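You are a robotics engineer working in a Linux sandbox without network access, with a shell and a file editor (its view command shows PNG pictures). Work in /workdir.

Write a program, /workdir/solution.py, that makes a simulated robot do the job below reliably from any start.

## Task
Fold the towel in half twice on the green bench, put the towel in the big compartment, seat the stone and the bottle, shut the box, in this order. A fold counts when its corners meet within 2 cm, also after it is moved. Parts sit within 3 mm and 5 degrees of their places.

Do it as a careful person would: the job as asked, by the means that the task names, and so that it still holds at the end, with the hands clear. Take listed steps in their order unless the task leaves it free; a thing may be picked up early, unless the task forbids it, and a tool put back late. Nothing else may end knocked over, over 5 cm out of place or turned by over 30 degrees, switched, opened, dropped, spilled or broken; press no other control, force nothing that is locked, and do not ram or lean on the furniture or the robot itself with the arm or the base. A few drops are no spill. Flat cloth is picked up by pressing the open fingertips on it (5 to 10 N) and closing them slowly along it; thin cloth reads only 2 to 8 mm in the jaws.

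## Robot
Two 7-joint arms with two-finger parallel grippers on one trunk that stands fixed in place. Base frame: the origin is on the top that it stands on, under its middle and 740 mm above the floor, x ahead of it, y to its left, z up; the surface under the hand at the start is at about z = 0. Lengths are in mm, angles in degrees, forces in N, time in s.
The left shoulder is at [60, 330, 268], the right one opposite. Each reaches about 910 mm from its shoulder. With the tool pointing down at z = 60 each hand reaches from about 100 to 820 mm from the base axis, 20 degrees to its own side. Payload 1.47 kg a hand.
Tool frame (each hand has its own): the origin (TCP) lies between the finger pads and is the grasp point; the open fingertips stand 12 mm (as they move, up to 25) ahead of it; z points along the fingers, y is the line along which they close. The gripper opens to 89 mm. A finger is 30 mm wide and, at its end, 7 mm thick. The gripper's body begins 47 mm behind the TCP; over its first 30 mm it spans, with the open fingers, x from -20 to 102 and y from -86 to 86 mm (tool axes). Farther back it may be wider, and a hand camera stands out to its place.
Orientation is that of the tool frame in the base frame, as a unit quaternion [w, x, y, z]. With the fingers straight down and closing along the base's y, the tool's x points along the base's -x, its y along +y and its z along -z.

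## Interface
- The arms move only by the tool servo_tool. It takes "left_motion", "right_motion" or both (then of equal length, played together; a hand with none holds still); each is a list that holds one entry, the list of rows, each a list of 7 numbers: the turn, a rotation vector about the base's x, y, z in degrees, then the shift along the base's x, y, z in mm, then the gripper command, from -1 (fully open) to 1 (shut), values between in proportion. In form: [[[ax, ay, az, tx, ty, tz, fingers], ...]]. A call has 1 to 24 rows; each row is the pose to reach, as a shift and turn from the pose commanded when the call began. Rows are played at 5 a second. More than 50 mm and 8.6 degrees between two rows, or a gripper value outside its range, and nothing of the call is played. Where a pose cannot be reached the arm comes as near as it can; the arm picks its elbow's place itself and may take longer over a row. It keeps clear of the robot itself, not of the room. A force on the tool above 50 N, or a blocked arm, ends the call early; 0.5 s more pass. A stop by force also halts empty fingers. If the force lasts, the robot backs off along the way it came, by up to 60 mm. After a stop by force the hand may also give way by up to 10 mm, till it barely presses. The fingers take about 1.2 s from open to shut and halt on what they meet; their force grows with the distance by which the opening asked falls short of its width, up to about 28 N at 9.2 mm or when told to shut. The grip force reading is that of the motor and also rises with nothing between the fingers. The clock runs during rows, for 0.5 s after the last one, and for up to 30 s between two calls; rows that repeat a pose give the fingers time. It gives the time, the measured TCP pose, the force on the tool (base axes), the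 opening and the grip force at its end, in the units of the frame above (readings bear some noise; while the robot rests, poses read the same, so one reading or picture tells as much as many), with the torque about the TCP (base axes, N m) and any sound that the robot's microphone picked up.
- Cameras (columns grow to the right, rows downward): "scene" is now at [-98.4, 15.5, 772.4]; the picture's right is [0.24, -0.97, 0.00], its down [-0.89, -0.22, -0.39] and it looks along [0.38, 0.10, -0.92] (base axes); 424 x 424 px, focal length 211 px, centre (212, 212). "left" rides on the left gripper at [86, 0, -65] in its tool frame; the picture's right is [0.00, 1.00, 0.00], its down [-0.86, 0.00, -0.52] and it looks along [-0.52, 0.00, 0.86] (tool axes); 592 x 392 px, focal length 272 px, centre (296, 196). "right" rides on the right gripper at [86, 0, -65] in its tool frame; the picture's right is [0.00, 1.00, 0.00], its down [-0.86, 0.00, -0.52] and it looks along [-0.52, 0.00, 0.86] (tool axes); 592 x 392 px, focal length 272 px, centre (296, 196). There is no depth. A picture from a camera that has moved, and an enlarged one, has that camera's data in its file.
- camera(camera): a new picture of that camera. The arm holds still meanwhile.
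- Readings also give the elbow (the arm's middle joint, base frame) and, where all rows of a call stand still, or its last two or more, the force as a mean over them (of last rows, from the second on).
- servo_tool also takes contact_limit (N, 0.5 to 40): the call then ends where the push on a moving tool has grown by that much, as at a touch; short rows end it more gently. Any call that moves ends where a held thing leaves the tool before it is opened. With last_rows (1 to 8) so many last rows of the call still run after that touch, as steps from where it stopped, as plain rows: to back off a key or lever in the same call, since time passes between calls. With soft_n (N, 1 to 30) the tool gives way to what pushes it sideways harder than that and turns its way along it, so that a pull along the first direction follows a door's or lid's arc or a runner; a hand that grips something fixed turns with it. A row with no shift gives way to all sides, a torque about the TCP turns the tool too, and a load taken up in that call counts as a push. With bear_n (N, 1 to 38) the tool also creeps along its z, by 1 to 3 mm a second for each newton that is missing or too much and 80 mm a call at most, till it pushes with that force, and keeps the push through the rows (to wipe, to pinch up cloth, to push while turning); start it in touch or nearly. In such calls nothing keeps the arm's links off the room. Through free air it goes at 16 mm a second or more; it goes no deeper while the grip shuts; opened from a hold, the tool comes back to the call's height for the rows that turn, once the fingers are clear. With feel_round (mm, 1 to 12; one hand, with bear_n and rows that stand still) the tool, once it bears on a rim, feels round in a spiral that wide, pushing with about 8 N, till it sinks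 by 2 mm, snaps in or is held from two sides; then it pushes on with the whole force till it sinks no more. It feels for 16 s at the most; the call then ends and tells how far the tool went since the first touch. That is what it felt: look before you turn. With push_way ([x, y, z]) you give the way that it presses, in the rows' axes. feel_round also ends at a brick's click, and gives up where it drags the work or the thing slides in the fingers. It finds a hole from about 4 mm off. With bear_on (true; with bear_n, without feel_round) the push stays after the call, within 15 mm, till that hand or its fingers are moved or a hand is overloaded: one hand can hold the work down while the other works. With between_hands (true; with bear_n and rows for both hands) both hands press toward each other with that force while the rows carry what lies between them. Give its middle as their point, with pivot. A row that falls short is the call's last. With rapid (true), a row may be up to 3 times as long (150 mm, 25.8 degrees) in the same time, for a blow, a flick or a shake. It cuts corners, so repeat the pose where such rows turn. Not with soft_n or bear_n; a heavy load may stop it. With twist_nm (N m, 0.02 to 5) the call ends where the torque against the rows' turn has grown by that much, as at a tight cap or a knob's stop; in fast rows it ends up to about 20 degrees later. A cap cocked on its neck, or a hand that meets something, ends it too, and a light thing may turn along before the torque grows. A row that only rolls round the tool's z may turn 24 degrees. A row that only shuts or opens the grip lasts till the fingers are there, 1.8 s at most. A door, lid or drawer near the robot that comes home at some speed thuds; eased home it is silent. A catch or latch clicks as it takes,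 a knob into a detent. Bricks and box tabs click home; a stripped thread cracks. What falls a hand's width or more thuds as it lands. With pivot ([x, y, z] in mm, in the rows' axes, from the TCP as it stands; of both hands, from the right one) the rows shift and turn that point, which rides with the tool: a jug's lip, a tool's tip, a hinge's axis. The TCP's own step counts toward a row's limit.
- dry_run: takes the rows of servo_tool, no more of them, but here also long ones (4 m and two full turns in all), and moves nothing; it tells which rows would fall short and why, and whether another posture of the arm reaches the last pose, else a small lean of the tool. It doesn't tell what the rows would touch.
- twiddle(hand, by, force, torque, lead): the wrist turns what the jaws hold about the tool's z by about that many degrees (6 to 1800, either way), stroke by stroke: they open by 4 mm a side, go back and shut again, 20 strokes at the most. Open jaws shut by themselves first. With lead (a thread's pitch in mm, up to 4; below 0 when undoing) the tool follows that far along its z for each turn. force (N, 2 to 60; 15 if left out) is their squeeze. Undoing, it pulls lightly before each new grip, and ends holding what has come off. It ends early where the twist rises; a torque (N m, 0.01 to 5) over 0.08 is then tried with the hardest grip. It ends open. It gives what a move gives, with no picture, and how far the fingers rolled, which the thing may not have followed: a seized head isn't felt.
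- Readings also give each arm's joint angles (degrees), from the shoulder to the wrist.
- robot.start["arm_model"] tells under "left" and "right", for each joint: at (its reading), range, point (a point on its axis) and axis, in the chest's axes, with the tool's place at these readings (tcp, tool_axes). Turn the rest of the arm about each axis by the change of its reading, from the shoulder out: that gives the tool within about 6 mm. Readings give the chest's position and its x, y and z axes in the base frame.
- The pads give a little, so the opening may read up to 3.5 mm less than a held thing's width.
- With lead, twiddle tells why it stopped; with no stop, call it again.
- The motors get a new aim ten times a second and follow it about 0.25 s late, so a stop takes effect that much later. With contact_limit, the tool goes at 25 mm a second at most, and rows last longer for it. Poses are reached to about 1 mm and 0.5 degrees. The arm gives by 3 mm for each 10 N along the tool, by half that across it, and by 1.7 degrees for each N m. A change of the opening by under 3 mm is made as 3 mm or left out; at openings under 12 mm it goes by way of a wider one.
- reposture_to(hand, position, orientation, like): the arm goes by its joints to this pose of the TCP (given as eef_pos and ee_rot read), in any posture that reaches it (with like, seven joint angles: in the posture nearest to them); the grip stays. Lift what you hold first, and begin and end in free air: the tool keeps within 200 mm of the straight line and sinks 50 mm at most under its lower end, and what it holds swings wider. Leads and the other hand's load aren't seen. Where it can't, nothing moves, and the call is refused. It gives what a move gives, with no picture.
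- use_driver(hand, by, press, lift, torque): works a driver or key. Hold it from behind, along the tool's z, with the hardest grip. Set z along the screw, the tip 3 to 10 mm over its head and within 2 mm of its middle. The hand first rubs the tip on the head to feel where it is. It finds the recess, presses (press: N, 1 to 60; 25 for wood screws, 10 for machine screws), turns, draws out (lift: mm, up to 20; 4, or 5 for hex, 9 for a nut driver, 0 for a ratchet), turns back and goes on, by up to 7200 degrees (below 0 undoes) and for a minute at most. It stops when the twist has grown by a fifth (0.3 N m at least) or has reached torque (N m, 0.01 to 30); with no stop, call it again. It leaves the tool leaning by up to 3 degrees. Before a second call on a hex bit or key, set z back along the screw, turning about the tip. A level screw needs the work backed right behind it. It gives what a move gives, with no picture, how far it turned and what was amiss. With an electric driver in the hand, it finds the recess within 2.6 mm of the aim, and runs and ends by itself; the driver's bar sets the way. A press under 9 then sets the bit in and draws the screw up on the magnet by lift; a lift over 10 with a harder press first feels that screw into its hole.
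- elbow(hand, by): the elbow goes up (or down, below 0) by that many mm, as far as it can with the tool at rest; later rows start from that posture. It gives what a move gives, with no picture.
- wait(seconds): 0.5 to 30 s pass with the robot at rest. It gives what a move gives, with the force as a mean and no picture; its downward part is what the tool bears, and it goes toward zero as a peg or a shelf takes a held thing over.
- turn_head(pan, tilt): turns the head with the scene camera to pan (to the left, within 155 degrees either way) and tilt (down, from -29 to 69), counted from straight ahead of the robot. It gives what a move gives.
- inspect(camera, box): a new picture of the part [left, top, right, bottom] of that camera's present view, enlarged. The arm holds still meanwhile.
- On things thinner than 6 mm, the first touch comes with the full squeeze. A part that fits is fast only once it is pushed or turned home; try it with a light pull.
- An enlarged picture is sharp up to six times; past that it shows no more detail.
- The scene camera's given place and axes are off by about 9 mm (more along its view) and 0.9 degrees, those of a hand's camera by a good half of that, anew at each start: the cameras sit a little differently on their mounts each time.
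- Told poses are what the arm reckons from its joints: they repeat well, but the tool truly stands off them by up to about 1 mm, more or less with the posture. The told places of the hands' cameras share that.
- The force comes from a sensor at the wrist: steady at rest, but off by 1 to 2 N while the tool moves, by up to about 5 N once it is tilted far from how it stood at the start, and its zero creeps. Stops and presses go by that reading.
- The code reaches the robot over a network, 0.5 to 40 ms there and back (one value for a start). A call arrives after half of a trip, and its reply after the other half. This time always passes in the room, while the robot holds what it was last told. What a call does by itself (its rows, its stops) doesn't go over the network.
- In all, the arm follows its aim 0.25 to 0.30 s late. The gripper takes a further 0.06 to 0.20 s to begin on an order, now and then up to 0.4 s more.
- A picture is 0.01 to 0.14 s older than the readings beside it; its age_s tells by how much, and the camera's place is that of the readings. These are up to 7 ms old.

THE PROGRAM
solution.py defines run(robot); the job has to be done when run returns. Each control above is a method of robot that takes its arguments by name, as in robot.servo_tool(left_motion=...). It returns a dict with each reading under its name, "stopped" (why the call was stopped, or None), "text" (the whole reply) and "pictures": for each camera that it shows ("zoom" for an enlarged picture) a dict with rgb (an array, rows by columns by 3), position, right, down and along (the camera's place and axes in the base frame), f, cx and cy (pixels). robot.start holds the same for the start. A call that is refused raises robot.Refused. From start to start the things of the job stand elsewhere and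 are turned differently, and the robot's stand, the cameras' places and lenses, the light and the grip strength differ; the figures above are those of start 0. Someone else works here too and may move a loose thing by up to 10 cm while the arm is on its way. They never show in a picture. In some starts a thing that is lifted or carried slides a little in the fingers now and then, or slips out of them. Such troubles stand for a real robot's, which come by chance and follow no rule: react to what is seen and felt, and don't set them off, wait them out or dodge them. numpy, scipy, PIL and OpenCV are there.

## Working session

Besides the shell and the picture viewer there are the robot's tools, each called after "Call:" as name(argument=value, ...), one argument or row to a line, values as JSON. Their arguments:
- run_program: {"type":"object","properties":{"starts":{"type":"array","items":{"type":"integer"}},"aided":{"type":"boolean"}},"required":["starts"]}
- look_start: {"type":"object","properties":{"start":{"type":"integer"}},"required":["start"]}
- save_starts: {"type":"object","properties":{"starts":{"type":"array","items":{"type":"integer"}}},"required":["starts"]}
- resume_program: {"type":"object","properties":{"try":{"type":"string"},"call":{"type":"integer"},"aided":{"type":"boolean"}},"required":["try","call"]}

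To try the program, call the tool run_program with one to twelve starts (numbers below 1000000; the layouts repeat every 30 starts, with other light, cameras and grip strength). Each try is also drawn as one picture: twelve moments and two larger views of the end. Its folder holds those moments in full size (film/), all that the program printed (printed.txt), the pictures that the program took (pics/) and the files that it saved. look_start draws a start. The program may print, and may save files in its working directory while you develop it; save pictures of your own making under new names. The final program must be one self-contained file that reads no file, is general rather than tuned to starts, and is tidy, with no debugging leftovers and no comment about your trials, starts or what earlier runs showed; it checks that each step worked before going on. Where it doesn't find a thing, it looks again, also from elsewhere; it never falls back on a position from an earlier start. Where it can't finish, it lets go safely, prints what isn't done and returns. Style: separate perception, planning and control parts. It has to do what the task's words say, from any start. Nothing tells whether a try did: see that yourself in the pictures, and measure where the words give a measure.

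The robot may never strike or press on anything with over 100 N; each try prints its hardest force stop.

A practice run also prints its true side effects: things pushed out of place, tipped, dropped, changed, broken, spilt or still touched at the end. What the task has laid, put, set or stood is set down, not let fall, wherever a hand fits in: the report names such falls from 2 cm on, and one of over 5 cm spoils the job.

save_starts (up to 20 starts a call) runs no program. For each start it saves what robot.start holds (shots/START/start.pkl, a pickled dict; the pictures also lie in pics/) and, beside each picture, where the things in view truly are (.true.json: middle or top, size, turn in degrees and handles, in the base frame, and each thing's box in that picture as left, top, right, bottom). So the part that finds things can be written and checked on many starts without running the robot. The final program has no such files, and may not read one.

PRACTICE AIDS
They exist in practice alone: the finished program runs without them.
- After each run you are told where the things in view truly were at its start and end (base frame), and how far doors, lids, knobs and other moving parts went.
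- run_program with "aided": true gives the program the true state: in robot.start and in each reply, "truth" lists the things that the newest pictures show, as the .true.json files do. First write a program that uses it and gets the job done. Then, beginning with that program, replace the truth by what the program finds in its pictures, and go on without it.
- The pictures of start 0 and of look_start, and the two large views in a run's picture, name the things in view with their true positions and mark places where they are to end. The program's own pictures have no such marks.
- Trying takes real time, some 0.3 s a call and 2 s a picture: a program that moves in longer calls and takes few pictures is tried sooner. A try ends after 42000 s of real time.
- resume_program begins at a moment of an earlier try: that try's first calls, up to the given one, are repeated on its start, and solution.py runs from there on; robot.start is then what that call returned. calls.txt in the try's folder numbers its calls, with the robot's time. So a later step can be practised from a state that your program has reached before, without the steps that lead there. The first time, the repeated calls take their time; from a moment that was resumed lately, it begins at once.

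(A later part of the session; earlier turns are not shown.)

```bash
cd /workdir; cat src/h_control.py
```

```text
# ======================================================================================
# Control
# ======================================================================================

def persist(step, tries):
    """Repeats a step, which looks anew each time, till it goes through."""
    for tries_left in range(tries - 1, -1, -1):
        try:
            return step()
        except Trouble:
            if not tries_left:
                raise


class Arms:
    """Moves the arms and keeps the last readings and the commanded poses."""

    ROWS_PER_CALL = 21

    def __init__(self, robot):
        self.robot = robot
        self.reply = robot.start
        self.aim = {hand: self.pose(hand) for hand in HANDS}
        self.opening = {hand: min(self.width(hand) + 0.1, FULL_OPENING) for hand in HANDS}
        self.refused = []

    def pose(self, hand):
        w, x, y, z = self.reply[f"{hand}_ee_rot"]
        return Pose(np.array(self.reply[f"{hand}_eef_pos"], float), Rotation.from_quat([x, y, z, w]).as_matrix())

    def joints(self, hand):
        return np.array(self.reply[f"{hand}_joint angles"], float) * JOINT_SIGNS[hand]

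    def width(self, hand):
        return float(self.reply[f"{hand}_grip_width"])

    def holds_cloth(self, hand):
        return self.opening[hand] < 1 and self.width(hand) > 0.8

    def force(self, hand):
        return np.array(self.reply[f"{hand}_wrist_force"], float)

    def _rows(self, hand, poses, openings):
        """The rows for these poses; a hand that has fallen behind catches up over several of them."""
        aim, last, rows = self.aim[hand], self.aim[hand], []
        for pose, opening in zip(poses, openings):
            shift, swing = pose.point - last.point, turn_vector(pose.axes @ last.axes.T)
            part = 1 / max(1.0, norm(shift) / 49.0, norm(swing) / 8.5)
            last = Pose(last.point + part * shift, turn_matrix(part * swing) @ last.axes)
            rows.append([*turn_vector(last.axes @ aim.axes.T), *(last.point - aim.point), np.clip(1 - 2 * opening / FULL_OPENING, -1, 1)])
        return [np.array(rows).tolist()]

    def play(self, paths, openings=None, lenient=False, **options):
        """Plays a list of poses for each given hand. Returns whether a touch that was asked for ended it.

        With `lenient` the hands go on when something leaves their fingers or they fall a little short of a pose.
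        """
        count = max(len(path) for path in paths.values())
        paths = {hand: list(path) + [path[-1]] * (count - len(path)) for hand, path in paths.items()}
        grips = {hand: np.broadcast_to((openings or self.opening)[hand], count) for hand in paths}
        first = 0
        while first < count:
            part = slice(first, min(first + self.ROWS_PER_CALL, count))
            motions = {f"{hand}_motion": self._rows(hand, paths[hand][part], grips[hand][part]) for hand in paths}
            try:
                self.reply = self.robot.servo_tool(**motions, **options)
            except self.robot.Refused as refusal:
                raise Trouble(f"a move was refused: {refusal}")
            stopped = self.reply["stopped"] or ""
            hitch = re.search(r"row (\d+).*left the tool", stopped) if stopped else re.search(r"out of reach.*?row (\d+)", self.reply["text"])
            first = min(first + max(int(hitch[1]), 1), part.stop) if hitch else part.stop
            for hand in paths:
                self.opening[hand] = float(grips[hand][first - 1])
                lost = stopped or hitch or "bear_n" in options or "soft_n" in options
                self.aim[hand] = self.pose(hand) if lost else paths[hand][first - 1]
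            if "as much as was asked" in stopped or "feel_round" in options:
                return True
            near = all(norm(self.pose(hand).point - paths[hand][first - 1].point) < (80 if stopped else 30) for hand in paths)
            if (stopped or hitch) and not (lenient and hitch and near):
                raise Trouble(stopped or "out of reach")
        return False

    def move(self, goals, step=45.0, settle=0, **options):
        """Takes the given hands on straight ways to their goals, all arriving together."""
        count = max(len(straight(self.aim[hand], goal, step)) for hand, goal in goals.items())
        return self.play({hand: straight(self.aim[hand], goal, count=count) + [goal] * settle
                          for hand, goal in goals.items()}, **options)

    def shift(self, hand, shift, **options):
        return self.move({hand: self.aim[hand].shifted(shift)}, **options)

    def settle(self, hand, goal):
        """Moves to `goal` and takes up what the arm falls short of it."""
        self.move({hand: goal}, settle=1)
        pose = self.pose(hand)
        self.move({hand: Pose(2 * goal.point - pose.point, goal.axes @ pose.axes.T @ goal.axes)}, settle=1)

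    def grip(self, openings, rows=1):
        ramps = {hand: np.linspace(self.opening[hand], opening, rows + 1)[1:] for hand, opening in openings.items()}
        self.play({hand: [self.aim[hand]] * rows for hand in openings}, ramps, lenient=True)

    def open(self, hand):
        if self.opening[hand] < FULL_OPENING - 0.5:
            self.grip({hand: FULL_OPENING})

    def lead(self, hand, route, weights=1.0, **options):
        """Leads the tool along the way that it takes as the arm goes through these postures; joints of more weight go slower."""
        legs = [np.linspace(start, goal, int(norm((goal - start) * weights) / 7) + 2)[1:]
                for start, goal in zip([self.joints(hand), *route], route)]
        self.play({hand: [arm_chain(hand, joints)[2] for joints in np.concatenate([*legs, [route[-1]] * 2])]}, **options)

    def ease(self, hand, joints):
        """Takes a load gently to a posture. An elbow that leans back strays on the way, and is then set right stage by stage."""
        start = self.joints(hand)
        swing = abs(joints[0] - start[0]) * (min(start[1], joints[1]) < -25)
        for stage in np.linspace(start, joints, int(swing / 28) + 2)[1:]:
            try:
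                self.lead(hand, [stage], [1.6, 1.6, 1.6, 1.6, 1.0, 1.0, 1.0])
            except Trouble:
                if self.reply["stopped"]:
                    raise
            self.reposture(hand, stage)

    def reposture(self, hand, joints):
        pose = arm_chain(hand, joints)[2]
        x, y, z, w = Rotation.from_matrix(pose.axes).as_quat()
        try:
            self.reply = self.robot.reposture_to(hand=hand, position=pose.point.tolist(), orientation=[w, x, y, z],
                                                 like=(joints * JOINT_SIGNS[hand]).tolist())
        except self.robot.Refused:
            self.refused.append((hand, joints))
            self.lead(hand, [joints])
            self.refused.pop()
        arrived = norm(self.pose(hand).point - pose.point) < 4.0
        self.aim[hand] = pose if arrived else self.pose(hand)
        if self.reply["stopped"] or not arrived:
            raise Trouble(self.reply["stopped"] or "the arm did not reach its posture")

    def raise_elbow(self, hand):
        with contextlib.suppress(self.robot.Refused):
            self.reply = self.robot.elbow(hand=hand, by=200.0)

    def wait(self, seconds):
        self.reply = self.robot.wait(seconds=seconds)


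class Eyes:
    """Takes the pictures and learns how the cameras sit on their mounts."""

    def __init__(self, arms):
        self.arms = arms
        self.mounts = {name: [] for name in (*HANDS, "scene")}
        self.last = {}

    def _view(self, name, picture):
        mount = np.median(self.mounts[name], axis=0) if self.mounts[name] else np.zeros(6)
        return View(picture, mount, self.last[name].bench_tint if name in self.last else None)

    def look(self, name):
        view = self._view(name, self.arms.robot.camera(camera=name)["pictures"][name])
        if name in HANDS and self.arms.width(name) > FULL_OPENING - 1 and len(self.mounts[name]) < 7:
            mount = hand_camera_mount(view, self.arms.pose(name), self.arms.width(name))
            if mount is not None:
                self.mounts[name].append(mount)
                view = view.mounted(np.median(self.mounts[name], axis=0))
        self.last[name] = view
        return view

    def turn_head(self, pan, tilt):
        self.arms.reply = self.arms.robot.turn_head(pan=float(pan), tilt=tilt)
        return self.look("scene")

    def enlarge(self, name, points):
        """A new picture of that part of a camera's last view in which these points lie."""
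        whole = self.last[name]
        pixels, size = whole.project(points), np.array(whole.rgb.shape[1::-1])
        sides = size * min((np.ptp(pixels, axis=0) / size).max(), 1.0)
        first = ((pixels.min(0) + pixels.max(0) - sides) / 2).clip(0, size - sides)
        box = [int(value) for value in (*first, *(first + sides))]
        return self._view(name, self.arms.robot.inspect(camera=name, box=box)["pictures"]["zoom"])


class Workplace:
    """Keeps what is known about the bench and takes the hands safely about it."""

    def __init__(self, robot):
        self.arms = Arms(robot)
        self.eyes = Eyes(self.arms)
        self.bench = self.wall = self.edges = self.towel = None
        self.things = {}

    @property
    def room(self):
        prisms = {name: thing.prism for name, thing in self.things.items()}
        if self.towel is not None:
            prisms["towel"] = self.towel.prism
        point, normal = self.wall
        return Room(self.bench, [(point + normal * (20.0 if self.eyes.mounts["scene"] else 50.0), normal)], prisms,
                    self.arms.refused)

    def _route(self, hand, joints, load=None):
        arms = self.arms
        room = self.room.without(load.name) if load else self.room
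        points = arms.pose(hand).inward(load.skin) if load else None

        def gap_of(postures):
            return posture_gap(hand, postures, room, arms.joints(other(hand)), arms.width(hand), points)

        route = find_route(hand, arms.joints(hand), joints, gap_of, room, bool(load))
        if route is None:
            arms.refused.append((hand, joints))
            raise Trouble(f"no clear way for the {hand} arm")
        return route

    def go(self, hand, joints, load=None):
        if abs(self.arms.joints(hand)[2]) > 45:
            self.arms.raise_elbow(hand)
        if np.abs(joints - self.arms.joints(hand)).max() > 1.0:
            for posture in self._route(hand, joints, load):
                (self.arms.ease if load else self.arms.reposture)(hand, posture)

    @staticmethod
    def _posture(hand, pose):
        joints = upright_posture(hand, pose)
        if joint_slack(joints) < 0:
            raise Trouble(f"the {hand} arm cannot take that pose")
        return joints

    def travel(self, hand, pose, load=None):
        self.go(hand, self._posture(hand, pose), load)

    def steer(self, hand, pose):
        """Like `travel`, but slowly and with the tool led all along its way."""
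        self.arms.lead(hand, self._route(hand, self._posture(hand, pose)), lenient=True)

    def rise(self, *hands):
        """Takes the hands up from the bench, round whatever part of the robot is over them."""
        for _ in range(3):
            low = {hand: self.arms.aim[hand].at(125.0) for hand in hands if self.arms.aim[hand].point[2] < 115.0}
            try:
                return low and self.arms.move(low)
            except Trouble:
                for hand in low:
                    self._give_way(hand)

    def rest(self, *hands):
        """Takes the hands out of the way; where one is in the other's way, it parts them first."""
        self.rise(*hands)
        order = sorted(hands, key=lambda hand: norm(self.arms.aim[hand].point - SHOULDER[hand]))
        for tries_left in range(5, -1, -1):
            try:
                for hand in order:
                    self.go(hand, resting_posture(hand))
                return
            except Trouble:
                self.arms.refused[:] = [(arm, joints) for arm, joints in self.arms.refused if (joints != resting_posture(arm)).any()]
                if not tries_left:
                    raise
                (self._give_way if tries_left % 3 else self._unwind)(hand)
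                order = [other(hand), hand]

    def _unwind(self, hand):
        """Leaves it to the arm to find its way out of a twisted posture."""
        swing = heading(self.arms.aim[hand].point - SHOULDER[hand])
        for radius, wrist in itertools.product((400.0, 300.0), (self.arms.joints(hand)[6] / 2, 0.0)):
            joints = tucked_posture(hand, swing, radius, 300.0, wrist)
            if posture_margin(hand, joints, self.room) > 0:
                with contextlib.suppress(Trouble):
                    return self.arms.reposture(hand, joints)

    def _give_way(self, hand):
        """Rights a hand and shifts it a little, the way that gives its arm the most room."""
        arms, aim = self.arms, self.arms.aim[hand]
        axes = turn_matrix(35 * np.cross(UP, aim.axes[:, 2])) @ aim.axes
        goals = [Pose(aim.point + 40 * unit(way), axes) for way in itertools.product((-1, 0, 1), (-1, 0, 1), (0, 1))]
        postures = np.array([follow(hand, arms.joints(hand), [goal])[0] for goal in goals])
        margins = np.minimum(arm_margin(hand, postures, self.room.without("towel").with_open_box(), arms.width(hand)),
                             arms_gap({hand: postures, other(hand): arms.joints(other(hand))}) - 33)
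        with contextlib.suppress(Trouble):
            arms.move({hand: goals[margins.argmax()]}, step=15.0, lenient=True)

    def _aim_camera(self, target, distance, avoid=None):
        """Points a hand's camera at a target from well away from the point `avoid`. Returns the hand, or None."""
        for hand in sorted(HANDS * 2, key=lambda hand: abs(norm(target - SHOULDER[hand]) - 480)):
            joints = looking_posture(hand, target, distance, self.room, self.arms.joints(hand), avoid)
            if joints is not None:
                self.rest(other(hand))
                self.rise(hand)
                with contextlib.suppress(Trouble):
                    self.go(hand, joints)
                    self.arms.open(hand)
                    return hand
        self.rest(*HANDS)
        self.overlook()
        return None

    def overlook(self):
        return self.eyes.turn_head(self.bench.centre[1] / 15 if self.bench else 0.0, 62.0)

    def look_at(self, target, distance=340.0, avoid=None):
        hand = self._aim_camera(target, distance, avoid)
        return self.eyes.look(hand) if hand else self.eyes.enlarge("scene", target + drum(200, 0, 40))

    def scan(self, points, distance):
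        """Three enlarged pictures of some points from a row of places, and then one of all that is round them."""
        arms, target = self.arms, (points.min(0) + points.max(0)) / 2
        hand = self._aim_camera(target, distance) or self._aim_camera(target, 400.0)
        if hand is None:
            raise Trouble("no hand gets a look at the towel")
        whole, start = self.eyes.look(hand), arms.aim[hand]
        shifts = np.linspace(-0.38, 0.38, 11)[:, None] * distance * start.axes[:, 1]
        ends = []
        for way in (shifts[5::-1], shifts[5:]):
            postures = follow(hand, arms.joints(hand), [start.shifted(shift) for shift in way])
            gaps = posture_gap(hand, postures, self.room, arms.joints(other(hand)))
            ends.append(way[np.cumprod(np.minimum(posture_margin(hand, postures, self.room), gaps - 10)[1:] > 0).sum()])
        views = []
        for shift in np.linspace(*ends, 3)[[0, 2, 1]]:
            arms.move({hand: start.shifted(shift)}, settle=2, lenient=True)
            views.append(self.eyes.enlarge(hand, points - shift))
        return views + [whole]

    def _note(self, views, names):
        """Notes where the views show the named things."""
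        found = [find_thing(view, name, self.bench) for view in views for name in names]
        for thing, _ in sorted(found, key=lambda match: -match[1]):
            if thing and thing.name not in self.things and all(
                    known.prism.distance(thing.centre) > 0 for known in self.things.values()):
                self.things[thing.name] = turn_insert_ahead(views, thing) if thing.name == "box" else thing

    def search(self, names, looks):
        """Looks for things anew: with the head, then with the hands wherever the bare bench has not been seen."""
        for name in names:
            self.things.pop(name, None)
        self.rest(*HANDS)
        self.overlook()
        views = overview = [self.eyes.enlarge("scene", at_height(self.bench.outward((along, 0.0)), 0.0) + drum(330, 0, 40))
                            for along in (-290.0, 0.0, 290.0)]
        unseen = replace(self.bench, size=np.subtract(self.bench.size, 60)).lattice(20)
        for looks_left in range(looks, -1, -1):
            self._note(views, [name for name in names if name not in self.things])
            for view in views:
                points = at_height(unseen, 0.0)
                unseen = unseen[(view.sample(view.material("bench"), view.project(points)) < 0.5) | (view.pixel_size(points) > 2.4)]
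            hidden = unseen[self.room.without("towel").clearance(unseen) > 12]
            if set(names) <= set(self.things) or not len(hidden) or not looks_left:
                break
            near = norm(hidden[:, None] - hidden) < 130
            spot = hidden[near[near.sum(1).argmax()]].mean(0)
            views = [self.look_at(at_height(spot, 0.0))]
            unseen = unseen[norm(unseen - spot) > 110]
        return overview

    def measure(self, name):
        """Looks at a thing from near by; searches the bench, the box and the lid if it is not where it was."""
        if name not in self.things or not self.look_round(self.things[name]):
            last = self.things.get(name)
            self.search([name], 10)
            guesses = [self.things[name]] if name in self.things else []
            guesses += [Thing(name, standing(prism.centre, last.yaw if last else 0.0))
                        for prism in self.room.without(name, "stone", "bottle").prisms.values()]
            if not any(self.look_round(guess) for guess in guesses):
                if last and name == "box":
                    self.things[name] = last
                raise Trouble(f"the {name} was not found")
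        return self.things[name]

    def look_round(self, guess):
        """Looks for a thing near a guess, from two sides if need be. Returns whether it is found."""
        name, target = guess.name, at_height(guess.centre, 20.0)
        distance = 340.0 if name in ("box", "lid") else 270.0
        views = []
        for _ in range(2):
            views.append(self.look_at(target, distance, views[0].pose.point if views else None))
            if self.recognise(views[-1], guess):
                return True
        thing = name != "box" and locate_roughly(views, name, guess.centre, guess.yaw)
        if thing:
            self.things[name] = thing
        return bool(thing)

    def recognise(self, view, guess):
        """Notes where a view shows a thing lying on the bare bench near a guess. Returns whether it does."""
        name = guess.name
        thing, support = fit_thing([view], name, (*guess.centre, guess.yaw), standing if guess.upright else lying)
        if support < 0.6 or not looks_right(view, thing):
            thing, _ = find_thing(view, name, disc(guess.centre, 250.0))
        others = self.room.without(name, "towel", "stone", "bottle").prisms.values() if name != "box" else ()
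        if thing is None or any(prism.distance(thing.prism.lattice(20)).min() < -6 for prism in others):
            return False
        self.things[name] = turn_insert_ahead([view], thing, guess.yaw) if name == "box" else thing
        return True

    def _spot_towel(self):
        """Roughly where the towel is, as the head sees it, or else a hand from over the box or the bench."""
        self.rest(*HANDS)
        spots = [self.things["box"].centre, *(self.bench.outward((along, 0.0)) for along in (0.0, -380.0, 380.0))]
        for view in itertools.chain([self.overlook()], (self.look_at(at_height(spot, 0.0), 500.0) for spot in spots)):
            with contextlib.suppress(Trouble):
                return Towel([view], self.bench).prism.centre
        raise Trouble("the towel is not on the bench")

    def find_towel(self, near=None):
        """Looks at the towel till nearly all of its outline has been seen against the bench, and then scans it."""
        near, views = self._spot_towel() if near is None else near, []
        for _ in range(3):
            views.append(self.look_at(at_height(near, 0.0), 500.0, views[-1].pose.point if views else None))
            self.towel = Towel(views, self.bench)
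            if (~self.towel.free).sum() < 60:
                break
            near = (self.towel.prism.centre + self.towel.outline[~self.towel.free].mean(0)) / 2
        self._note(views, [name for name in SEATS if name not in self.things])
        rim = self.towel.outline + 25 * unit(self.towel.outline - self.towel.prism.centre)
        distance = np.clip(1.15 * norm(np.array(self.towel.prism.size)), 360.0, 500.0)
        self.towel = Towel(self.scan(at_height(rim, 5.0), distance) + views * (len(views) > 1), self.bench)
        return self.towel

    def _learn_mount(self, hand):
        """Shows a hand's camera its open fingers before one background after another. Returns the views."""
        self.arms.open(hand)
        views = []
        for wrist in (0.0, 100.0, -100.0, 50.0, -50.0):
            if min(len(self.eyes.mounts[hand]), len(views)) < 3:
                self.go(hand, np.r_[resting_posture(hand)[:6], wrist])
                views.append(self.eyes.look(hand))
        self.rest(hand)
        return views

    def survey(self):
        self.bench, self.wall = find_bench(self.overlook())
        self.rest(*HANDS)
        side_views = [view for hand in HANDS for view in self._learn_mount(hand)]
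        self.bench, self.wall = find_bench(self.overlook())
        overview = self.search(["box", "lid"], 5)
        self.eyes.mounts["scene"] = [scene_camera_mount(overview, [self.measure("lid"), self.measure("box")])]
        self.eyes.last["scene"] = self.eyes.last["scene"].mounted(self.eyes.mounts["scene"][0])
        self.bench, self.wall = find_bench(self.eyes.last["scene"])
        self.edges = open_edges(side_views, self.bench, self.wall)
        self.search(["stone", "bottle"], 5)
```

View /workdir/dev/m.png

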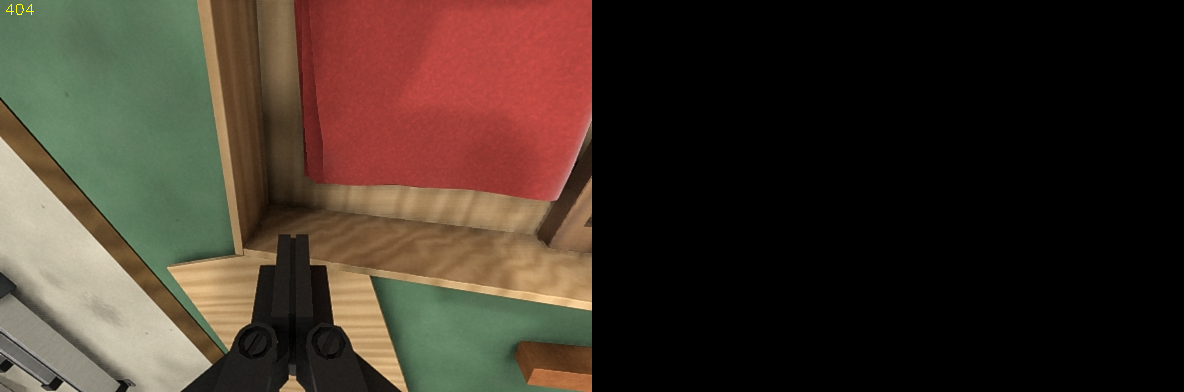

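```bash
cd /workdir; cat dev/off.py | head -60; grep -n "def square_corner" -A32 src/d_towel.py; grep -n "def aligned" -A22 src/d_towel.py
```

```text
from views import *
def room_of(path):
    d=pickle.load(open('/workdir/runs/'+path,'rb')); things={n:Thing(n,Pose(**p)) for n,p in d['things'].items()}
    p,n=d['wall']; return Room(Rect(**d['bench']),[(p+20*n,n)],{k:t.prism for k,t in things.items()},[]),things
160:    def square_corner(self, guess):
161-        """The frame at which the outermost edges of the layers would meet; like the `guess`, it faces into the cloth between them."""
162-        for _ in range(2):
163-            ahead = [np.percentile(self.edge(placed(guess, 0.0, 0.0, 45 * side), (-5 * side, -65 * side)) @ (1, -0.05 * side), 15) for side in (1, -1)]
164-            guess = placed(guess, (ahead[0] + ahead[1]) / np.sqrt(2), (ahead[0] - ahead[1]) / np.sqrt(2))
165-        return guess
166-
167-    def covers(self, prism):
168-        return self.depth_inside(prism.centre) > 0
169-
170-    def overlaps(self, prism):
171-        return (prism.distance(self.outline) < -10).sum() > 40
172-
173-    def is_seen_by(self, view):
174-        """Whether a later view still shows the outline where it was."""
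175-        shift = 8 * direction(self.inward(np.arange(len(self.outline))))
176-        inner, outer = (view.project(at_height(self.outline + side * shift, 1.5)) for side in (1, -1))
177-        towel, bench = view.material("towel"), view.material("bench")
178-        right, wrong = view.sample(towel, inner) * view.sample(bench, outer), view.sample(bench, inner)
179-        return right @ self.free + 10 > 0.7 * wrong @ self.free
180-
181-
182-class HemGauge:
183-    """Tells from views of a hand's side how deep a hem runs between its nearly shut fingers."""
184-
185-    def __init__(self, view, tool):
186-        """Finds the near fingertip, as a grey block with cloth on three sides; `fit` is near 1 if it is clearly seen."""
187-        pattern = np.ones((49, 18), np.float32)
188-        pattern[6:43, 6:] = -1
189-        fits = cv2.matchTemplate(self._cloth(view, tool), pattern / pattern.size, cv2.TM_CCORR)[:, 10:30]
190-        self.row, self.column = np.add(np.unravel_index(fits.argmax(), fits.shape), (43, 16))
191-        self.fit = fits.max()
192-
146:    def aligned(self, frame):
147-        """The frame, turned so as to lie along and across the outline near it."""
148-        near = np.flatnonzero(self.free & (norm(self.outline - frame[:2]) < 130))
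149-        return placed(frame, 0.0, 0.0, np.median(np.r_[0.0, wrap(self.inward(near) - frame[2], 90.0)]))
150-
151-    def edge(self, frame, lanes):
152-        """The points, in a frame, at which the cloth begins ahead of it and between two lines to its left."""
153-        points = self.seen_from(frame)
154-        facing = np.abs(wrap(self.inward(np.arange(len(points)), 6) - frame[2])) < 50
155-        chosen = self.free & facing & (points[:, 1] > min(lanes)) & (points[:, 1] < max(lanes))
156-        if chosen.sum() < 8:
157-            raise Trouble("an edge of the towel is not where it should be")
158-        return points[chosen]
159-
160-    def square_corner(self, guess):
161-        """The frame at which the outermost edges of the layers would meet; like the `guess`, it faces into the cloth between them."""
162-        for _ in range(2):
163-            ahead = [np.percentile(self.edge(placed(guess, 0.0, 0.0, 45 * side), (-5 * side, -65 * side)) @ (1, -0.05 * side), 15) for side in (1, -1)]
164-            guess = placed(guess, (ahead[0] + ahead[1]) / np.sqrt(2), (ahead[0] - ahead[1]) / np.sqrt(2))
165-        return guess
166-
167-    def covers(self, prism):
168-        return self.depth_inside(prism.centre) > 0
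```

```bash
cd /workdir/dev; python3 - <<'E'
from ed import *
sub('j_folder','''        stack, ledge = self._find_stack(stroke, station, BOX_FLOOR), placed(station, 12.0, -29.5 * stroke.side)
''','''        stack = self._find_stack(stroke, station, BOX_FLOOR)
        ledge = placed(np.r_[self.planner.compartment.centre, station[2]], -52.0, -97.5 * stroke.side)
''')
E
cd ..; python3 dev/build.py; cat > dev/t60.py <<'E'
from lib import *
middle=np.array([0.,0.,0.])
for side in (1,-1):
    st=STOWS[side]; station=placed(middle,-64.,-68.*side)
    for hold in stowing_holds(*st.tips(station)):
        b=hold.bites[0]
        print(side,hold.stroke.side,b.round(1),'old',placed(b,12,-29.5*hold.stroke.side).round(1),'new',placed(np.r_[0,0,b[2]],-52,-97.5*hold.stroke.side).round(1))
print(BOX_WALL)
E
cd dev; python3 t60.py
```

```text
1 1 [-64. -68.   0.] old [-52.  -97.5   0. ] new [-52.  -97.5   0. ]
1 -1 [-64. -68.  90.] old [-93.5 -56.   90. ] new [-97.5 -52.   90. ]
-1 1 [-64.  68. -90.] old [-93.5  56.  -90. ] new [-97.5  52.  -90. ]
-1 -1 [-64.  68.   0.] old [-52.   97.5   0. ] new [-52.   97.5   0. ]
7.0
```

```bash
cd /workdir; cut -c1-230 runs/219_start306/log.txt | grep -v "SPAN\|SLIDE" | head -90
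```

```text
[51 65s] TOWEL seen  top 51 [[379,-208,1],[401,-161,12],[402,-211,26],[313,-344,1]] 52 203
[70 121s] SLID [-0.2  0.1  2.9  0.   0.6  0.1]
[118 195s] COURSE pinch (Jaw(hand='left', side=-1, lean=0.0),) 9.15 [[346.0, -313.0, 38.0]] [ 396. -220.  195.]
[124 205s] TOWEL pinch [4.5 0.5] 92 0 top 51 [[87,63,1],[134,86,12],[104,46,26],[-49,-2,1]] 52 203
[140 240s] clamp right 1.7
[147 262s] entered 4.8
[163 278s] ran -11:16(0.85 56 16) -8:17 -4:18 1:19 7:19 13:21 21:22 30:23
[164 280s] clamp left 1.7
[164 280s] HALVE (Jaw(hand='right', side=-1, lean=50.0), Jaw(hand='left', side=1, lean=10.0)) [ 396. -220.  195.] 27.56
[176 299s] resting [(array([  9.8, 181.3]), 90, np.float64(1.0)), (array([ -26.6, -118.1]), 92, np.float64(0.99))]
[176 299s] TOWEL resting top 136 [[157,-155,116],[-26,-119,1],[8,182,1],[158,143,136]] 219 386
[179 301s] resting [(array([ -3.7, 150.7]), 89, np.float64(1.0)), (array([   1. , -150.8]), 92, np.float64(0.98))]
[179 301s] TOWEL resting top 114 [[104,-156,96],[2,-152,1],[-4,152,1],[102,143,114]] 156 340
[181 305s] TOWEL down top 30 [[19,-155,18],[1,-152,1],[-3,152,1],[10,142,30]] 33 308
[184 309s] TOWEL halved top 18 [[8,-152,3],[0,-152,1],[-3,152,1],[-1,150,12]] 11 305
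[200 328s] folded? [ 5.7 10. ] 0.99
[200 328s] TOWEL seen halve top 18 [[8,-152,3],[0,-152,1],[-3,152,1],[-1,150,12]] 11 305
[200 328s] COURSE shift (Jaw(hand='left', side=1, lean=24.0),) 22.02 [[336.0, -261.0, -126.0]] [ 359.7 -333.  -219.8]
[215 358s] TEXT left hand out of reach, row 1 [-43.7  54.4 -28.   58.8  -0.1  61.6  70.9] [-54.6 -30.9  -0.4 140.1  -0.2  70.7   0.2]
[227 372s] folded? [ 22.7 -32.8] 0.87
[227 372s] TROUBLE the outline of the towel is not that of the fold
[227 372s] TOWEL seen halve top 43 [[52,-163,3],[46,-166,1],[-56,3,1],[-51,4,15]] 15 198
[242 398s] SLID [-0.3 -0.   5.1 -0.  -0.2 -0.1]
[247 406s] COURSE spread (Jaw(hand='right', side=-1, lean=0.0),) 4.55 [[457.0, -250.0, 315.0]] [ 418. -352.  465.]
[276 459s] TOWEL seen spread top 48 [[87,39,1],[106,-18,1],[211,-28,2],[227,-67,11]] 60 176
[276 459s] COURSE spread (Jaw(hand='right', side=-1, lean=0.0),) 120.03 [[453.0, -168.0, -144.0]] [ 418. -352. -255.]
[305 507s] TOWEL seen spread top 37 [[185,5,1],[232,90,3],[121,35,1],[-31,-51,6]] 97 299
[305 507s] COURSE spread (Jaw(hand='left', side=-1, lean=0.0),) 124.15 [[290.0, -161.0, -93.0]] [ 374. -352.  105.]
[337 566s] TOWEL seen spread top 35 [[40,6,1],[-1,-30,1],[128,-67,1],[249,66,6]] 115 268
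[337 566s] COURSE spread (Jaw(hand='right', side=-1, lean=0.0),) 145.14 [[411.0, -351.0, 175.0]] [ 418. -352.  105.]
[366 609s] TOWEL seen spread top 48 [[179,41,5],[-11,-2,13],[151,-15,4],[303,-28,15]] 143 315
[366 609s] COURSE pinch (Jaw(hand='left', side=1, lean=0.0),) 84.75 [[342.0, -90.0, -118.0]] [ 462. -352.  180.]
[372 624s] TOWEL pinch [ 1.9 -0.3] 87 4 top 48 [[96,27,5],[215,180,13],[82,87,4],[-44,2,15]] 143 315
[390 661s] clamp right 1.7
[399 690s] entered 4.4
[415 706s] ran -11:22(0.85 57 19) -2:26 11:24 22:25 34:25 46:23 56:22 65:24
[416 707s] clamp left 2.0
[416 707s] HALVE (Jaw(hand='right', side=-1, lean=50.0), Jaw(hand='left', side=1, lean=10.0)) [ 462. -352.  180.] 10.97
[430 730s] resting [(array([  4.1, 158.5]), 99, np.float64(0.71)), None]
[430 730s] TOWEL resting top 138 [[161,-149,129],[8,-126,15],[4,158,1],[159,148,138]] 207 368
[435 740s] resting [(array([  3.2, 160.7]), 97, np.float64(0.79)), None]
[435 740s] TOWEL resting top 138 [[161,-149,130],[6,-126,15],[3,160,1],[159,147,138]] 208 370
[440 750s] resting [(array([  1.8, 159.8]), 96, np.float64(0.83)), None]
[440 750s] TOWEL resting top 138 [[161,-149,131],[7,-127,15],[2,159,1],[159,147,138]] 209 370
[443 751s] resting [(array([  1.8, 160.3]), 93, np.float64(0.96)), None]
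[443 751s] TOWEL resting top 117 [[109,-149,111],[7,-127,15],[2,159,1],[101,148,117]] 153 344
[445 755s] TOWEL down top 35 [[26,-149,34],[1,-128,15],[2,160,1],[10,147,32]] 38 312
[448 760s] TOWEL halved top 17 [[-1,-145,6],[-6,-132,14],[3,161,1],[-1,154,12]] 16 306
[464 778s] TOWEL seen halve top 17 [[463,-207,6],[468,-220,14],[459,-513,1],[463,-506,12]] 16 306
[464 778s] COURSE spread (Jaw(hand='right', side=-1, lean=0.0),) 4.55 [[409.0, -238.0, 315.0]] [ 418. -352.  465.]
[493 829s] TOWEL seen spread top 51 [[-17,56,1],[147,-22,11],[289,-42,9],[249,33,10]] 115 321
[493 829s] COURSE spread (Jaw(hand='right', side=-1, lean=0.0),) 116.1 [[393.0, -375.0, 105.0]] [ 418. -374.  105.]
[522 878s] TOWEL seen spread top 37 [[-38,10,11],[162,-42,12],[328,-68,7],[146,-2,1]] 168 374
[522 878s] COURSE spread (Jaw(hand='right', side=-1, lean=0.0),) 127.73 [[407.0, -342.0, 26.0]] [ 418. -352.  105.]
[551 923s] TOWEL seen spread top 33 [[-5,-2,1],[214,-14,1],[325,115,12],[139,-26,1]] 146 350
[551 923s] COURSE spread (Jaw(hand='right', side=-1, lean=0.0),) 136.41 [[425.0, -354.0, 73.0]] [ 418. -374.  105.]
[580 968s] TOWEL seen spread top 31 [[3,5,1],[216,-26,1],[310,148,14],[75,-3,1]] 143 338
[580 968s] COURSE spread (Jaw(hand='right', side=1, lean=0.0),) 137.48 [[356.0, -184.0, -68.0]] [ 396. -176.  -90.]
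[609 1014s] TOWEL seen spread top 40 [[126,50,8],[-44,31,1],[70,22,1],[263,-96,3]] 114 332
[609 1014s] COURSE pinch (Jaw(hand='left', side=-1, lean=0.0),) 97.18 [[439.0, -178.0, -78.0]] [ 418. -352.  180.]
[615 1029s] TOWEL pinch [1.1 1.5] 93 -2 top 40 [[124,-16,8],[-46,-3,1],[64,-33,1],[232,-185,3]] 114 332
[633 1073s] clamp right 1.7
[642 1099s] entered 7.5
[643 1100s] TROUBLE the towel is not in the fingers
[643 1100s] TROUBLE the towel is not in the fingers
[643 1100s] TROUBLE the towel is not in the fingers
[646 1107s] TROUBLE the towel is not in the fingers
[665 1130s] TOWEL seen spread top 65 [[405,-37,4],[501,32,13],[419,-23,1],[444,-116,1]] 88 159
[665 1130s] TOWEL end top 65 [[405,-37,4],[501,32,13],[419,-23,1],[444,-116,1]] 88 159
```

```bash
cd /workdir; ls runs/219_start306/v{19,20,21,22}*.pkl | xargs -n1 basename | tr '\n' ' '; sed -n 198,228p runs/219_start306/calls.txt | tr '\n' ';'
```

```text
v192.pkl v194.pkl v196.pkl v198.pkl v200.pkl v206.pkl v209.pkl v219.pkl v221.pkl v223.pkl v225.pkl v227.pkl v229.pkl 198 325.8 s inspect;199 327.5 s servo_tool;200 327.5 s inspect;201 337.8 s reposture_to;202 339.0 s servo_tool;203 341.2 s reposture_to;204 343.9 s reposture_to;205 345.6 s servo_tool;206 345.6 s camera;207 347.2 s servo_tool;208 349.4 s servo_tool;209 349.4 s camera;210 351.1 s servo_tool;211 354.8 s servo_tool;212 356.3 s servo_tool;213 357.1 s servo_tool;214 358.0 s servo_tool;215 359.2 s elbow;216 361.3 s reposture_to;217 363.2 s reposture_to;218 366.1 s reposture_to;219 366.1 s camera;220 367.5 s reposture_to;221 367.5 s camera;222 368.7 s servo_tool;223 368.7 s inspect;224 370.4 s servo_tool;225 370.4 s inspect;226 371.8 s servo_tool;227 371.8 s inspect;228 375.0 s reposture_to;
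```

```bash
cd /workdir; N=3 H=260 python3 dev/vs.py 219_start306 192 206 209 219 221 227 2>&1 | tail -3
```

```text
(no output)
```

View /workdir/dev/m.png

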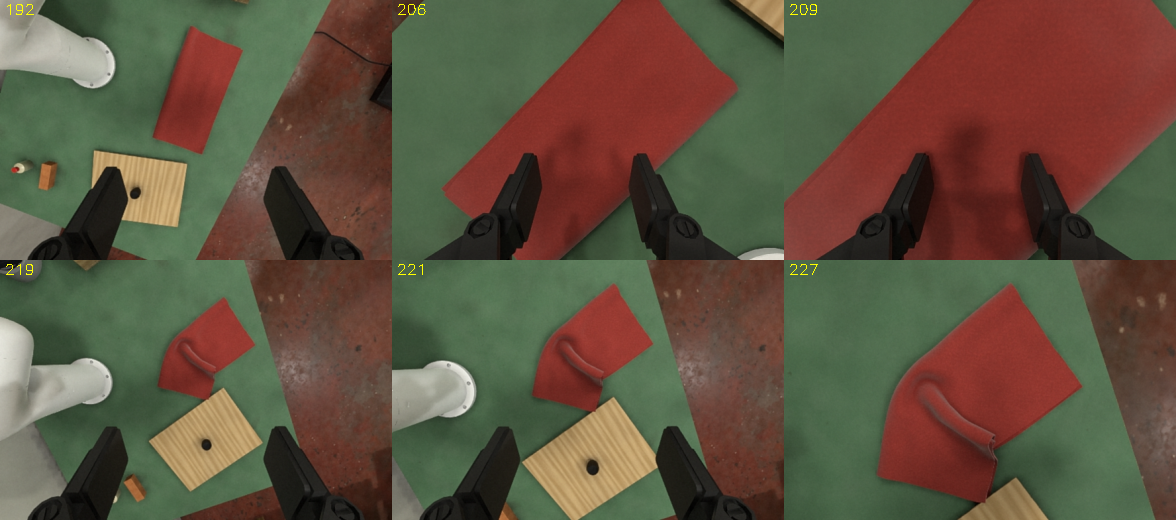

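```bash
cd /workdir; cat > dev/t61.py <<'E'
import re,glob,numpy as np
rows=[]
for f in sorted(glob.glob('runs/2[01]*_start*/log.txt')+glob.glob('runs/19*_start*/log.txt')):
    L=open(f).read().split('\n')
    for i,l in enumerate(L):
        if 'COURSE shift' in l:
            prev=[x for x in L[:i] if 'TOWEL seen' in x]
            if not prev: continue
            kind=prev[-1].split('TOWEL seen')[1].split()[0]
            nxt=[]
            for x in L[i+1:]:
                nxt.append(x)
                if 'TOWEL seen' in x or 'SCOOP' in x or 'COURSE' in x: break
            if not nxt or 'TOWEL seen' not in nxt[-1]: continue
            m=re.search(r'\[\[(.*?)\]\] \[(.*?)\]',l)
            a=np.array([float(v) for v in m[1].split(',')]); b=np.array([float(v) for v in m[2].split()])
            rows.append((abs(b[2]-a[2]),np.hypot(*(b-a)[:2]),kind,f.split('/')[1],l.split(']')[0],prev[-1].split(']]')[-1],nxt[-1].split(']]')[-1],[x.split('TROUBLE')[1][:40] for x in nxt if 'TROUBLE' in x]))
rows.sort(key=lambda r:(r[2],r[0]))
for k in ('halve','flip'):
    R=[r for r in rows if r[2]==k]
    print(k,len(R),'bad',sum(bool(r[-1]) for r in R))
    for lo,hi in ((0,20),(20,50),(50,80),(80,110),(110,400)):
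        Q=[r for r in R if lo<=r[0]<hi]; print('  ',lo,hi,len(Q),sum(bool(r[-1]) for r in Q))
    for r in R:
        if r[-1]: print('   ',round(r[0]),round(r[1]),*r[3:])
E
python3 dev/t61.py; grep -n "def _shift" -A62 src/g_strokes.py
```

```text
halve 84 bad 3
   0 20 61 2
   20 50 2 0
   50 80 6 0
   80 110 15 1
   110 400 0 0
    13 131 197_start5 [317 505s  17 305  17 305 [' the edge of the bench is not in view']
    13 131 197_start5 [337 531s  17 305  17 305 [' the edge of the bench is not in view', ' the outline of the towel is not that of']
    94 76 219_start306 [200 328s  11 305  15 198 [' the outline of the towel is not that of']
flip 96 bad 2
   0 20 31 2
   20 50 1 0
   50 80 2 0
   80 110 61 0
   110 400 1 0
    1 394 202_start1 [684 1060s  7 18  8 20 [' the outline of the towel is not that of']
    1 128 215_start258 [406 664s  3 11  3 11 [' the box is not where it was']
713:    def _shifts(self, hold, towel, loose):
714-        """Courses that slide the towel to where a hold can be taken with room to spare."""
715-        if towel.overlaps(self.box):
716-            return []
717-        if hold.stroke.scooped:
718-            self._berths(hold.stroke)[2][:, self._docking(replace(hold, bites=[hold.bites[0][None]]), loose)[1][0]] += self.SHIFTING / 2
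719-        start = np.r_[towel.prism.centre, hold.bites[0][2]]
720-        steps = np.array(list(itertools.product(range(-360, 361, 24), range(-360, 361, 24), range(-180, 181, 18))), float)
721-        steps[:, 2] += wrap(self.room.bench.yaw - start[2], 18.0)
722-        allowed, rim = -8.0 if hold.stroke.scooped else 30.0, at_height(towel.outline[::20], 0.0)
723-
724-        def rims(part):
725-            return np.stack([moved(point, start, start + part * steps) for point in rim], 1)
726-
727-        def squeeze(part):
728-            return -self.grid.read(self.clearance, rims(part), -99.0).min(1)
729-
730-        steps = steps[(squeeze(1.0) < allowed - 7 * hold.stroke.scooped) & (norm(steps) > 20)]
731-        first, *midway, last = (squeeze(part) for part in np.linspace(0, 1, 10))
732-        midway = np.max(midway, axis=0)
733-        costs = norm(steps[:, :2]) / 40 + np.abs(steps[:, 2]) / 16 + 0.2 * (midway.clip(0) + (last + 10).clip(0))
734-        costs += 2 * self._crowding(np.concatenate([rims(part) for part in (0.3, 0.6, 1.0)], 1), loose, 0.3)
735-        keep = midway < np.maximum(1.5 * allowed, first + 5)
736-        steps, costs = steps[keep], costs[keep]
737-        for slip in np.array([(0, 0, 0), (18, 18, 12), (-18, -18, 12), (18, -18, -12), (-18, 18, -12)]) / (1 + hold.stroke.scooped):
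738-            costs = costs + self._costs(hold.moved(start, start + steps + slip), loose).clip(max=90.0 if any(slip) else np.inf) / (8 if any(slip) else 1.2)
739-            keep = np.argsort(costs)[:min(np.isfinite(costs).sum(), 400)]
740-            steps, costs = steps[keep], costs[keep]
741-        return self._slides(start, steps, costs * 0.75 + hold.cost)
742-
743-    def courses(self, holds, towel, loose, shifts_made):
744-        """Courses for these holds or towards them, the most promising first. `loose` has the things that can be put aside."""
745-        options = [(course.cost, None, None, course) for hold in holds if hold.stroke.scooped for course in self._pushes(hold, loose)]
746-        for stroke in {hold.stroke for hold in holds if not hold.stroke.scooped}:
747-            group = [hold for hold in holds if hold.stroke == stroke]
748-            for stance in stroke.stances:
749-                carry, costs = self._taking(Hold(stroke, list(np.swapaxes([hold.bites for hold in group], 0, 1))), stance)
750-                options += [(group[index].cost + costs[index], group[index], stance, [states[:, index] for states in carry])
751-                            for index in np.flatnonzero(np.isfinite(costs))]
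752-        shifting = self.SHIFTING * (1 + shifts_made)
753-        options += [(hold.cost + shifting + 15, hold, None, None) for hold in sorted(holds, key=lambda hold: hold.cost)[:4]]
754-        while options:
755-            options.sort(key=lambda option: -option[0])
756-            cost, hold, stance, carry = options.pop()
757-            if hold is None:
758-                yield carry
759-            elif stance is None:
760-                options += [(course.cost + shifting, None, None, course) for course in self._shifts(hold, towel, loose)]
761-            elif course := self._course(hold, stance, carry, loose):
762-                yield replace(course, cost=cost)
763-
764-
765-def plan_approach(course, room):
766-    """The posture just over the bite, or None if the arm cannot get there."""
767-    (jaw,), opening = course.stance, course.stroke.opening
768-    joints, idle = upright_posture(jaw.hand, jaw.pose(course.carry[0][0] + [0, 0, 0, 85.0, 0])), resting_posture(other(jaw.hand))
769-    refused = any(arm == jaw.hand and np.abs(joints - posture).max() < 2 for arm, posture in room.refused)
770-    if refused or min(arm_margin(jaw.hand, joints, room, opening), pair_margin({jaw.hand: joints})) <= 0:
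771-        return None
772-    route = find_route(jaw.hand, resting_posture(jaw.hand), joints, lambda trial: posture_gap(jaw.hand, trial, room, idle, opening), room)
773-    return joints if route else None
```

```bash
cd /workdir; rm -rf src_v17; cp -r src src_v17; python3 dev/build.py final; python3 dev/chk.py u; wc -l solution.py; cat src/k_job.py; cat dev/build.py; grep -n "note(\|tw(\|peek\|stash\|_S\b\|truth\|open(\|pickle" solution.py | head -20
```

```text
unused ['run']
3382 solution.py


# ======================================================================================
# The job
# ======================================================================================

FOLDING_SECONDS = 6000.0


def pack_towel(place, packer):
    """Folds the towel and puts it in the box, and begins again whenever a fold is spoilt."""
    folder = Folder(place, packer)
    while place.arms.reply["time"] < FOLDING_SECONDS:
        persist(lambda: folder.make(folder.find_holds()), 8)
        if folder.stowed:
            place.towel = None
            persist(folder.check_inside, 3)
        if folder.stowed:
            return
    raise Trouble("its folds did not come out neat")


def run(robot):
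    place = Workplace(robot)
    packer = Packer(place)
    steps = {"find the things": lambda: persist(place.survey, 3),
             "fold the towel and put it in the box": lambda: pack_towel(place, packer),
             "seat the stone": lambda: persist(lambda: packer.seat("stone"), 12),
             "seat the bottle": lambda: persist(lambda: packer.seat("bottle"), 12),
             "shut the box": lambda: persist(lambda: packer.seat("lid"), 12)}
    for index, step in enumerate(steps.values()):
        try:
            step()
        except Trouble as trouble:
            print(f"Not done: {'; '.join(list(steps)[index:])} ({trouble}).")
            break
    with contextlib.suppress(Trouble):
        place.rest(*HANDS)
import glob,sys,re
src=''.join(open(f).read() for f in sorted(glob.glob('/workdir/src/[a-z]_*.py')))
open('/workdir/dev/lib.py','w').write(src)
if sys.argv[1:2]==['final']:
    src=''.join(l for l in src.splitlines(True) if not re.match(r'\s+(note|tw|peek|peek2|stash|hfelt|hedge|hslide)\(|\s+_S\[',l)); sys.argv.pop(1); open('/workdir/solution.py','w').write(src)
if len(sys.argv)>1:
    open('/workdir/solution.py','w').write(src+''.join('\n\n'+open(f).read() for f in sys.argv[1:]))
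2251:    def open(self, hand):
2440:                    self.arms.open(hand)
2472:    def _note(self, views, names):
2490:            self._note(views, [name for name in names if name not in self.things])
2561:        self._note(views, [name for name in SEATS if name not in self.things])
2569:        self.arms.open(hand)
```

```bash
cd /workdir; sed -n 1,110p solution.py
```

```text
"""Fold the towel twice, pack the cleaning kit and shut its box.

Lengths are in mm and angles in degrees, in the robot's base frame, unless a name says otherwise.
The file has four parts: perception (pictures to poses), planning (poses to motions),
control (motions to robot calls) and the job, which ties them together step by step.
"""
import contextlib
import copy
import itertools
import re
from dataclasses import dataclass, field, replace
from functools import cached_property, partial, reduce

import cv2
import numpy as np
from scipy import ndimage
from scipy.optimize import least_squares, minimize
from scipy.spatial.transform import Rotation
from scipy.stats import siegelslopes

HANDS = ("left", "right")
SIDES = {"left": 1, "right": -1}
UP = np.array([0.0, 0.0, 1.0])
FULL_OPENING = 89.0


class Trouble(Exception):
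    """A step did not work out; the caller may look again and retry."""


# ======================================================================================
# Geometry shared by all parts
# ======================================================================================

def other(hand):
    return HANDS[hand == "left"]


def unit(vector):
    vector = np.asarray(vector, float)
    return vector / np.maximum(np.linalg.norm(vector, axis=-1, keepdims=True), 1e-9)


def norm(vector):
    return np.linalg.norm(vector, axis=-1)


def heading(vector):
    vector = np.asarray(vector, float)
    return np.degrees(np.arctan2(vector[..., 1], vector[..., 0]))


def direction(angle):
    angle = np.radians(angle)
    return np.stack([np.cos(angle), np.sin(angle)], -1)


def left_of(vector):
    vector = np.asarray(vector, float)
    return np.stack([-vector[..., 1], vector[..., 0]], -1)


def wrap(angle, period=360.0):
    return (angle + period / 2) % period - period / 2


def at_height(xy, z):
    xy = np.asarray(xy, float)[..., :2]
    return np.concatenate([xy, np.broadcast_to(z, xy.shape[:-1])[..., None]], -1)


def placed(frames, along, across=0.0, turned=0.0):
    """The frames that lie ahead of and to the left of the given ones. A frame on the bench is (x, y, facing)."""
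    ahead = direction(frames[..., 2])
    return np.concatenate([frames[..., :2] + along * ahead + across * left_of(ahead), frames[..., 2:3] + turned], -1)


def moved(frame, origin, goals):
    """Where a frame gets to if it goes along with one that moves from `origin` to `goals`."""
    return placed(goals, *Rect(origin[:2], origin[2], (0, 0)).inward(frame), frame[2] - origin[2])


def turn(axis, angle):
    """Rotation matrices about the axis 0, 1 or 2, for one angle or an array of angles."""
    angle = np.radians(angle)
    i, j = (axis + 1) % 3, (axis + 2) % 3
    matrix = np.zeros(np.shape(angle) + (3, 3))
    matrix[..., axis, axis] = 1.0
    matrix[..., i, i] = matrix[..., j, j] = np.cos(angle)
    matrix[..., j, i] = np.sin(angle)
    matrix[..., i, j] = -matrix[..., j, i]
    return matrix


def turn_vector(matrix):
    return Rotation.from_matrix(matrix).as_rotvec(degrees=True)


def turn_matrix(vector):
    return Rotation.from_rotvec(vector, degrees=True).as_matrix()


FINGERS_DOWN = np.diag([-1.0, 1.0, -1.0])


def tool_axes(yaw, pitch=0.0, roll=0.0):
    """Fingers down with the camera on the side opposite to `yaw`; a positive pitch leans the wrist that way too."""
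    return turn(2, yaw) @ turn(0, roll) @ turn(1, pitch) @ FINGERS_DOWN
```

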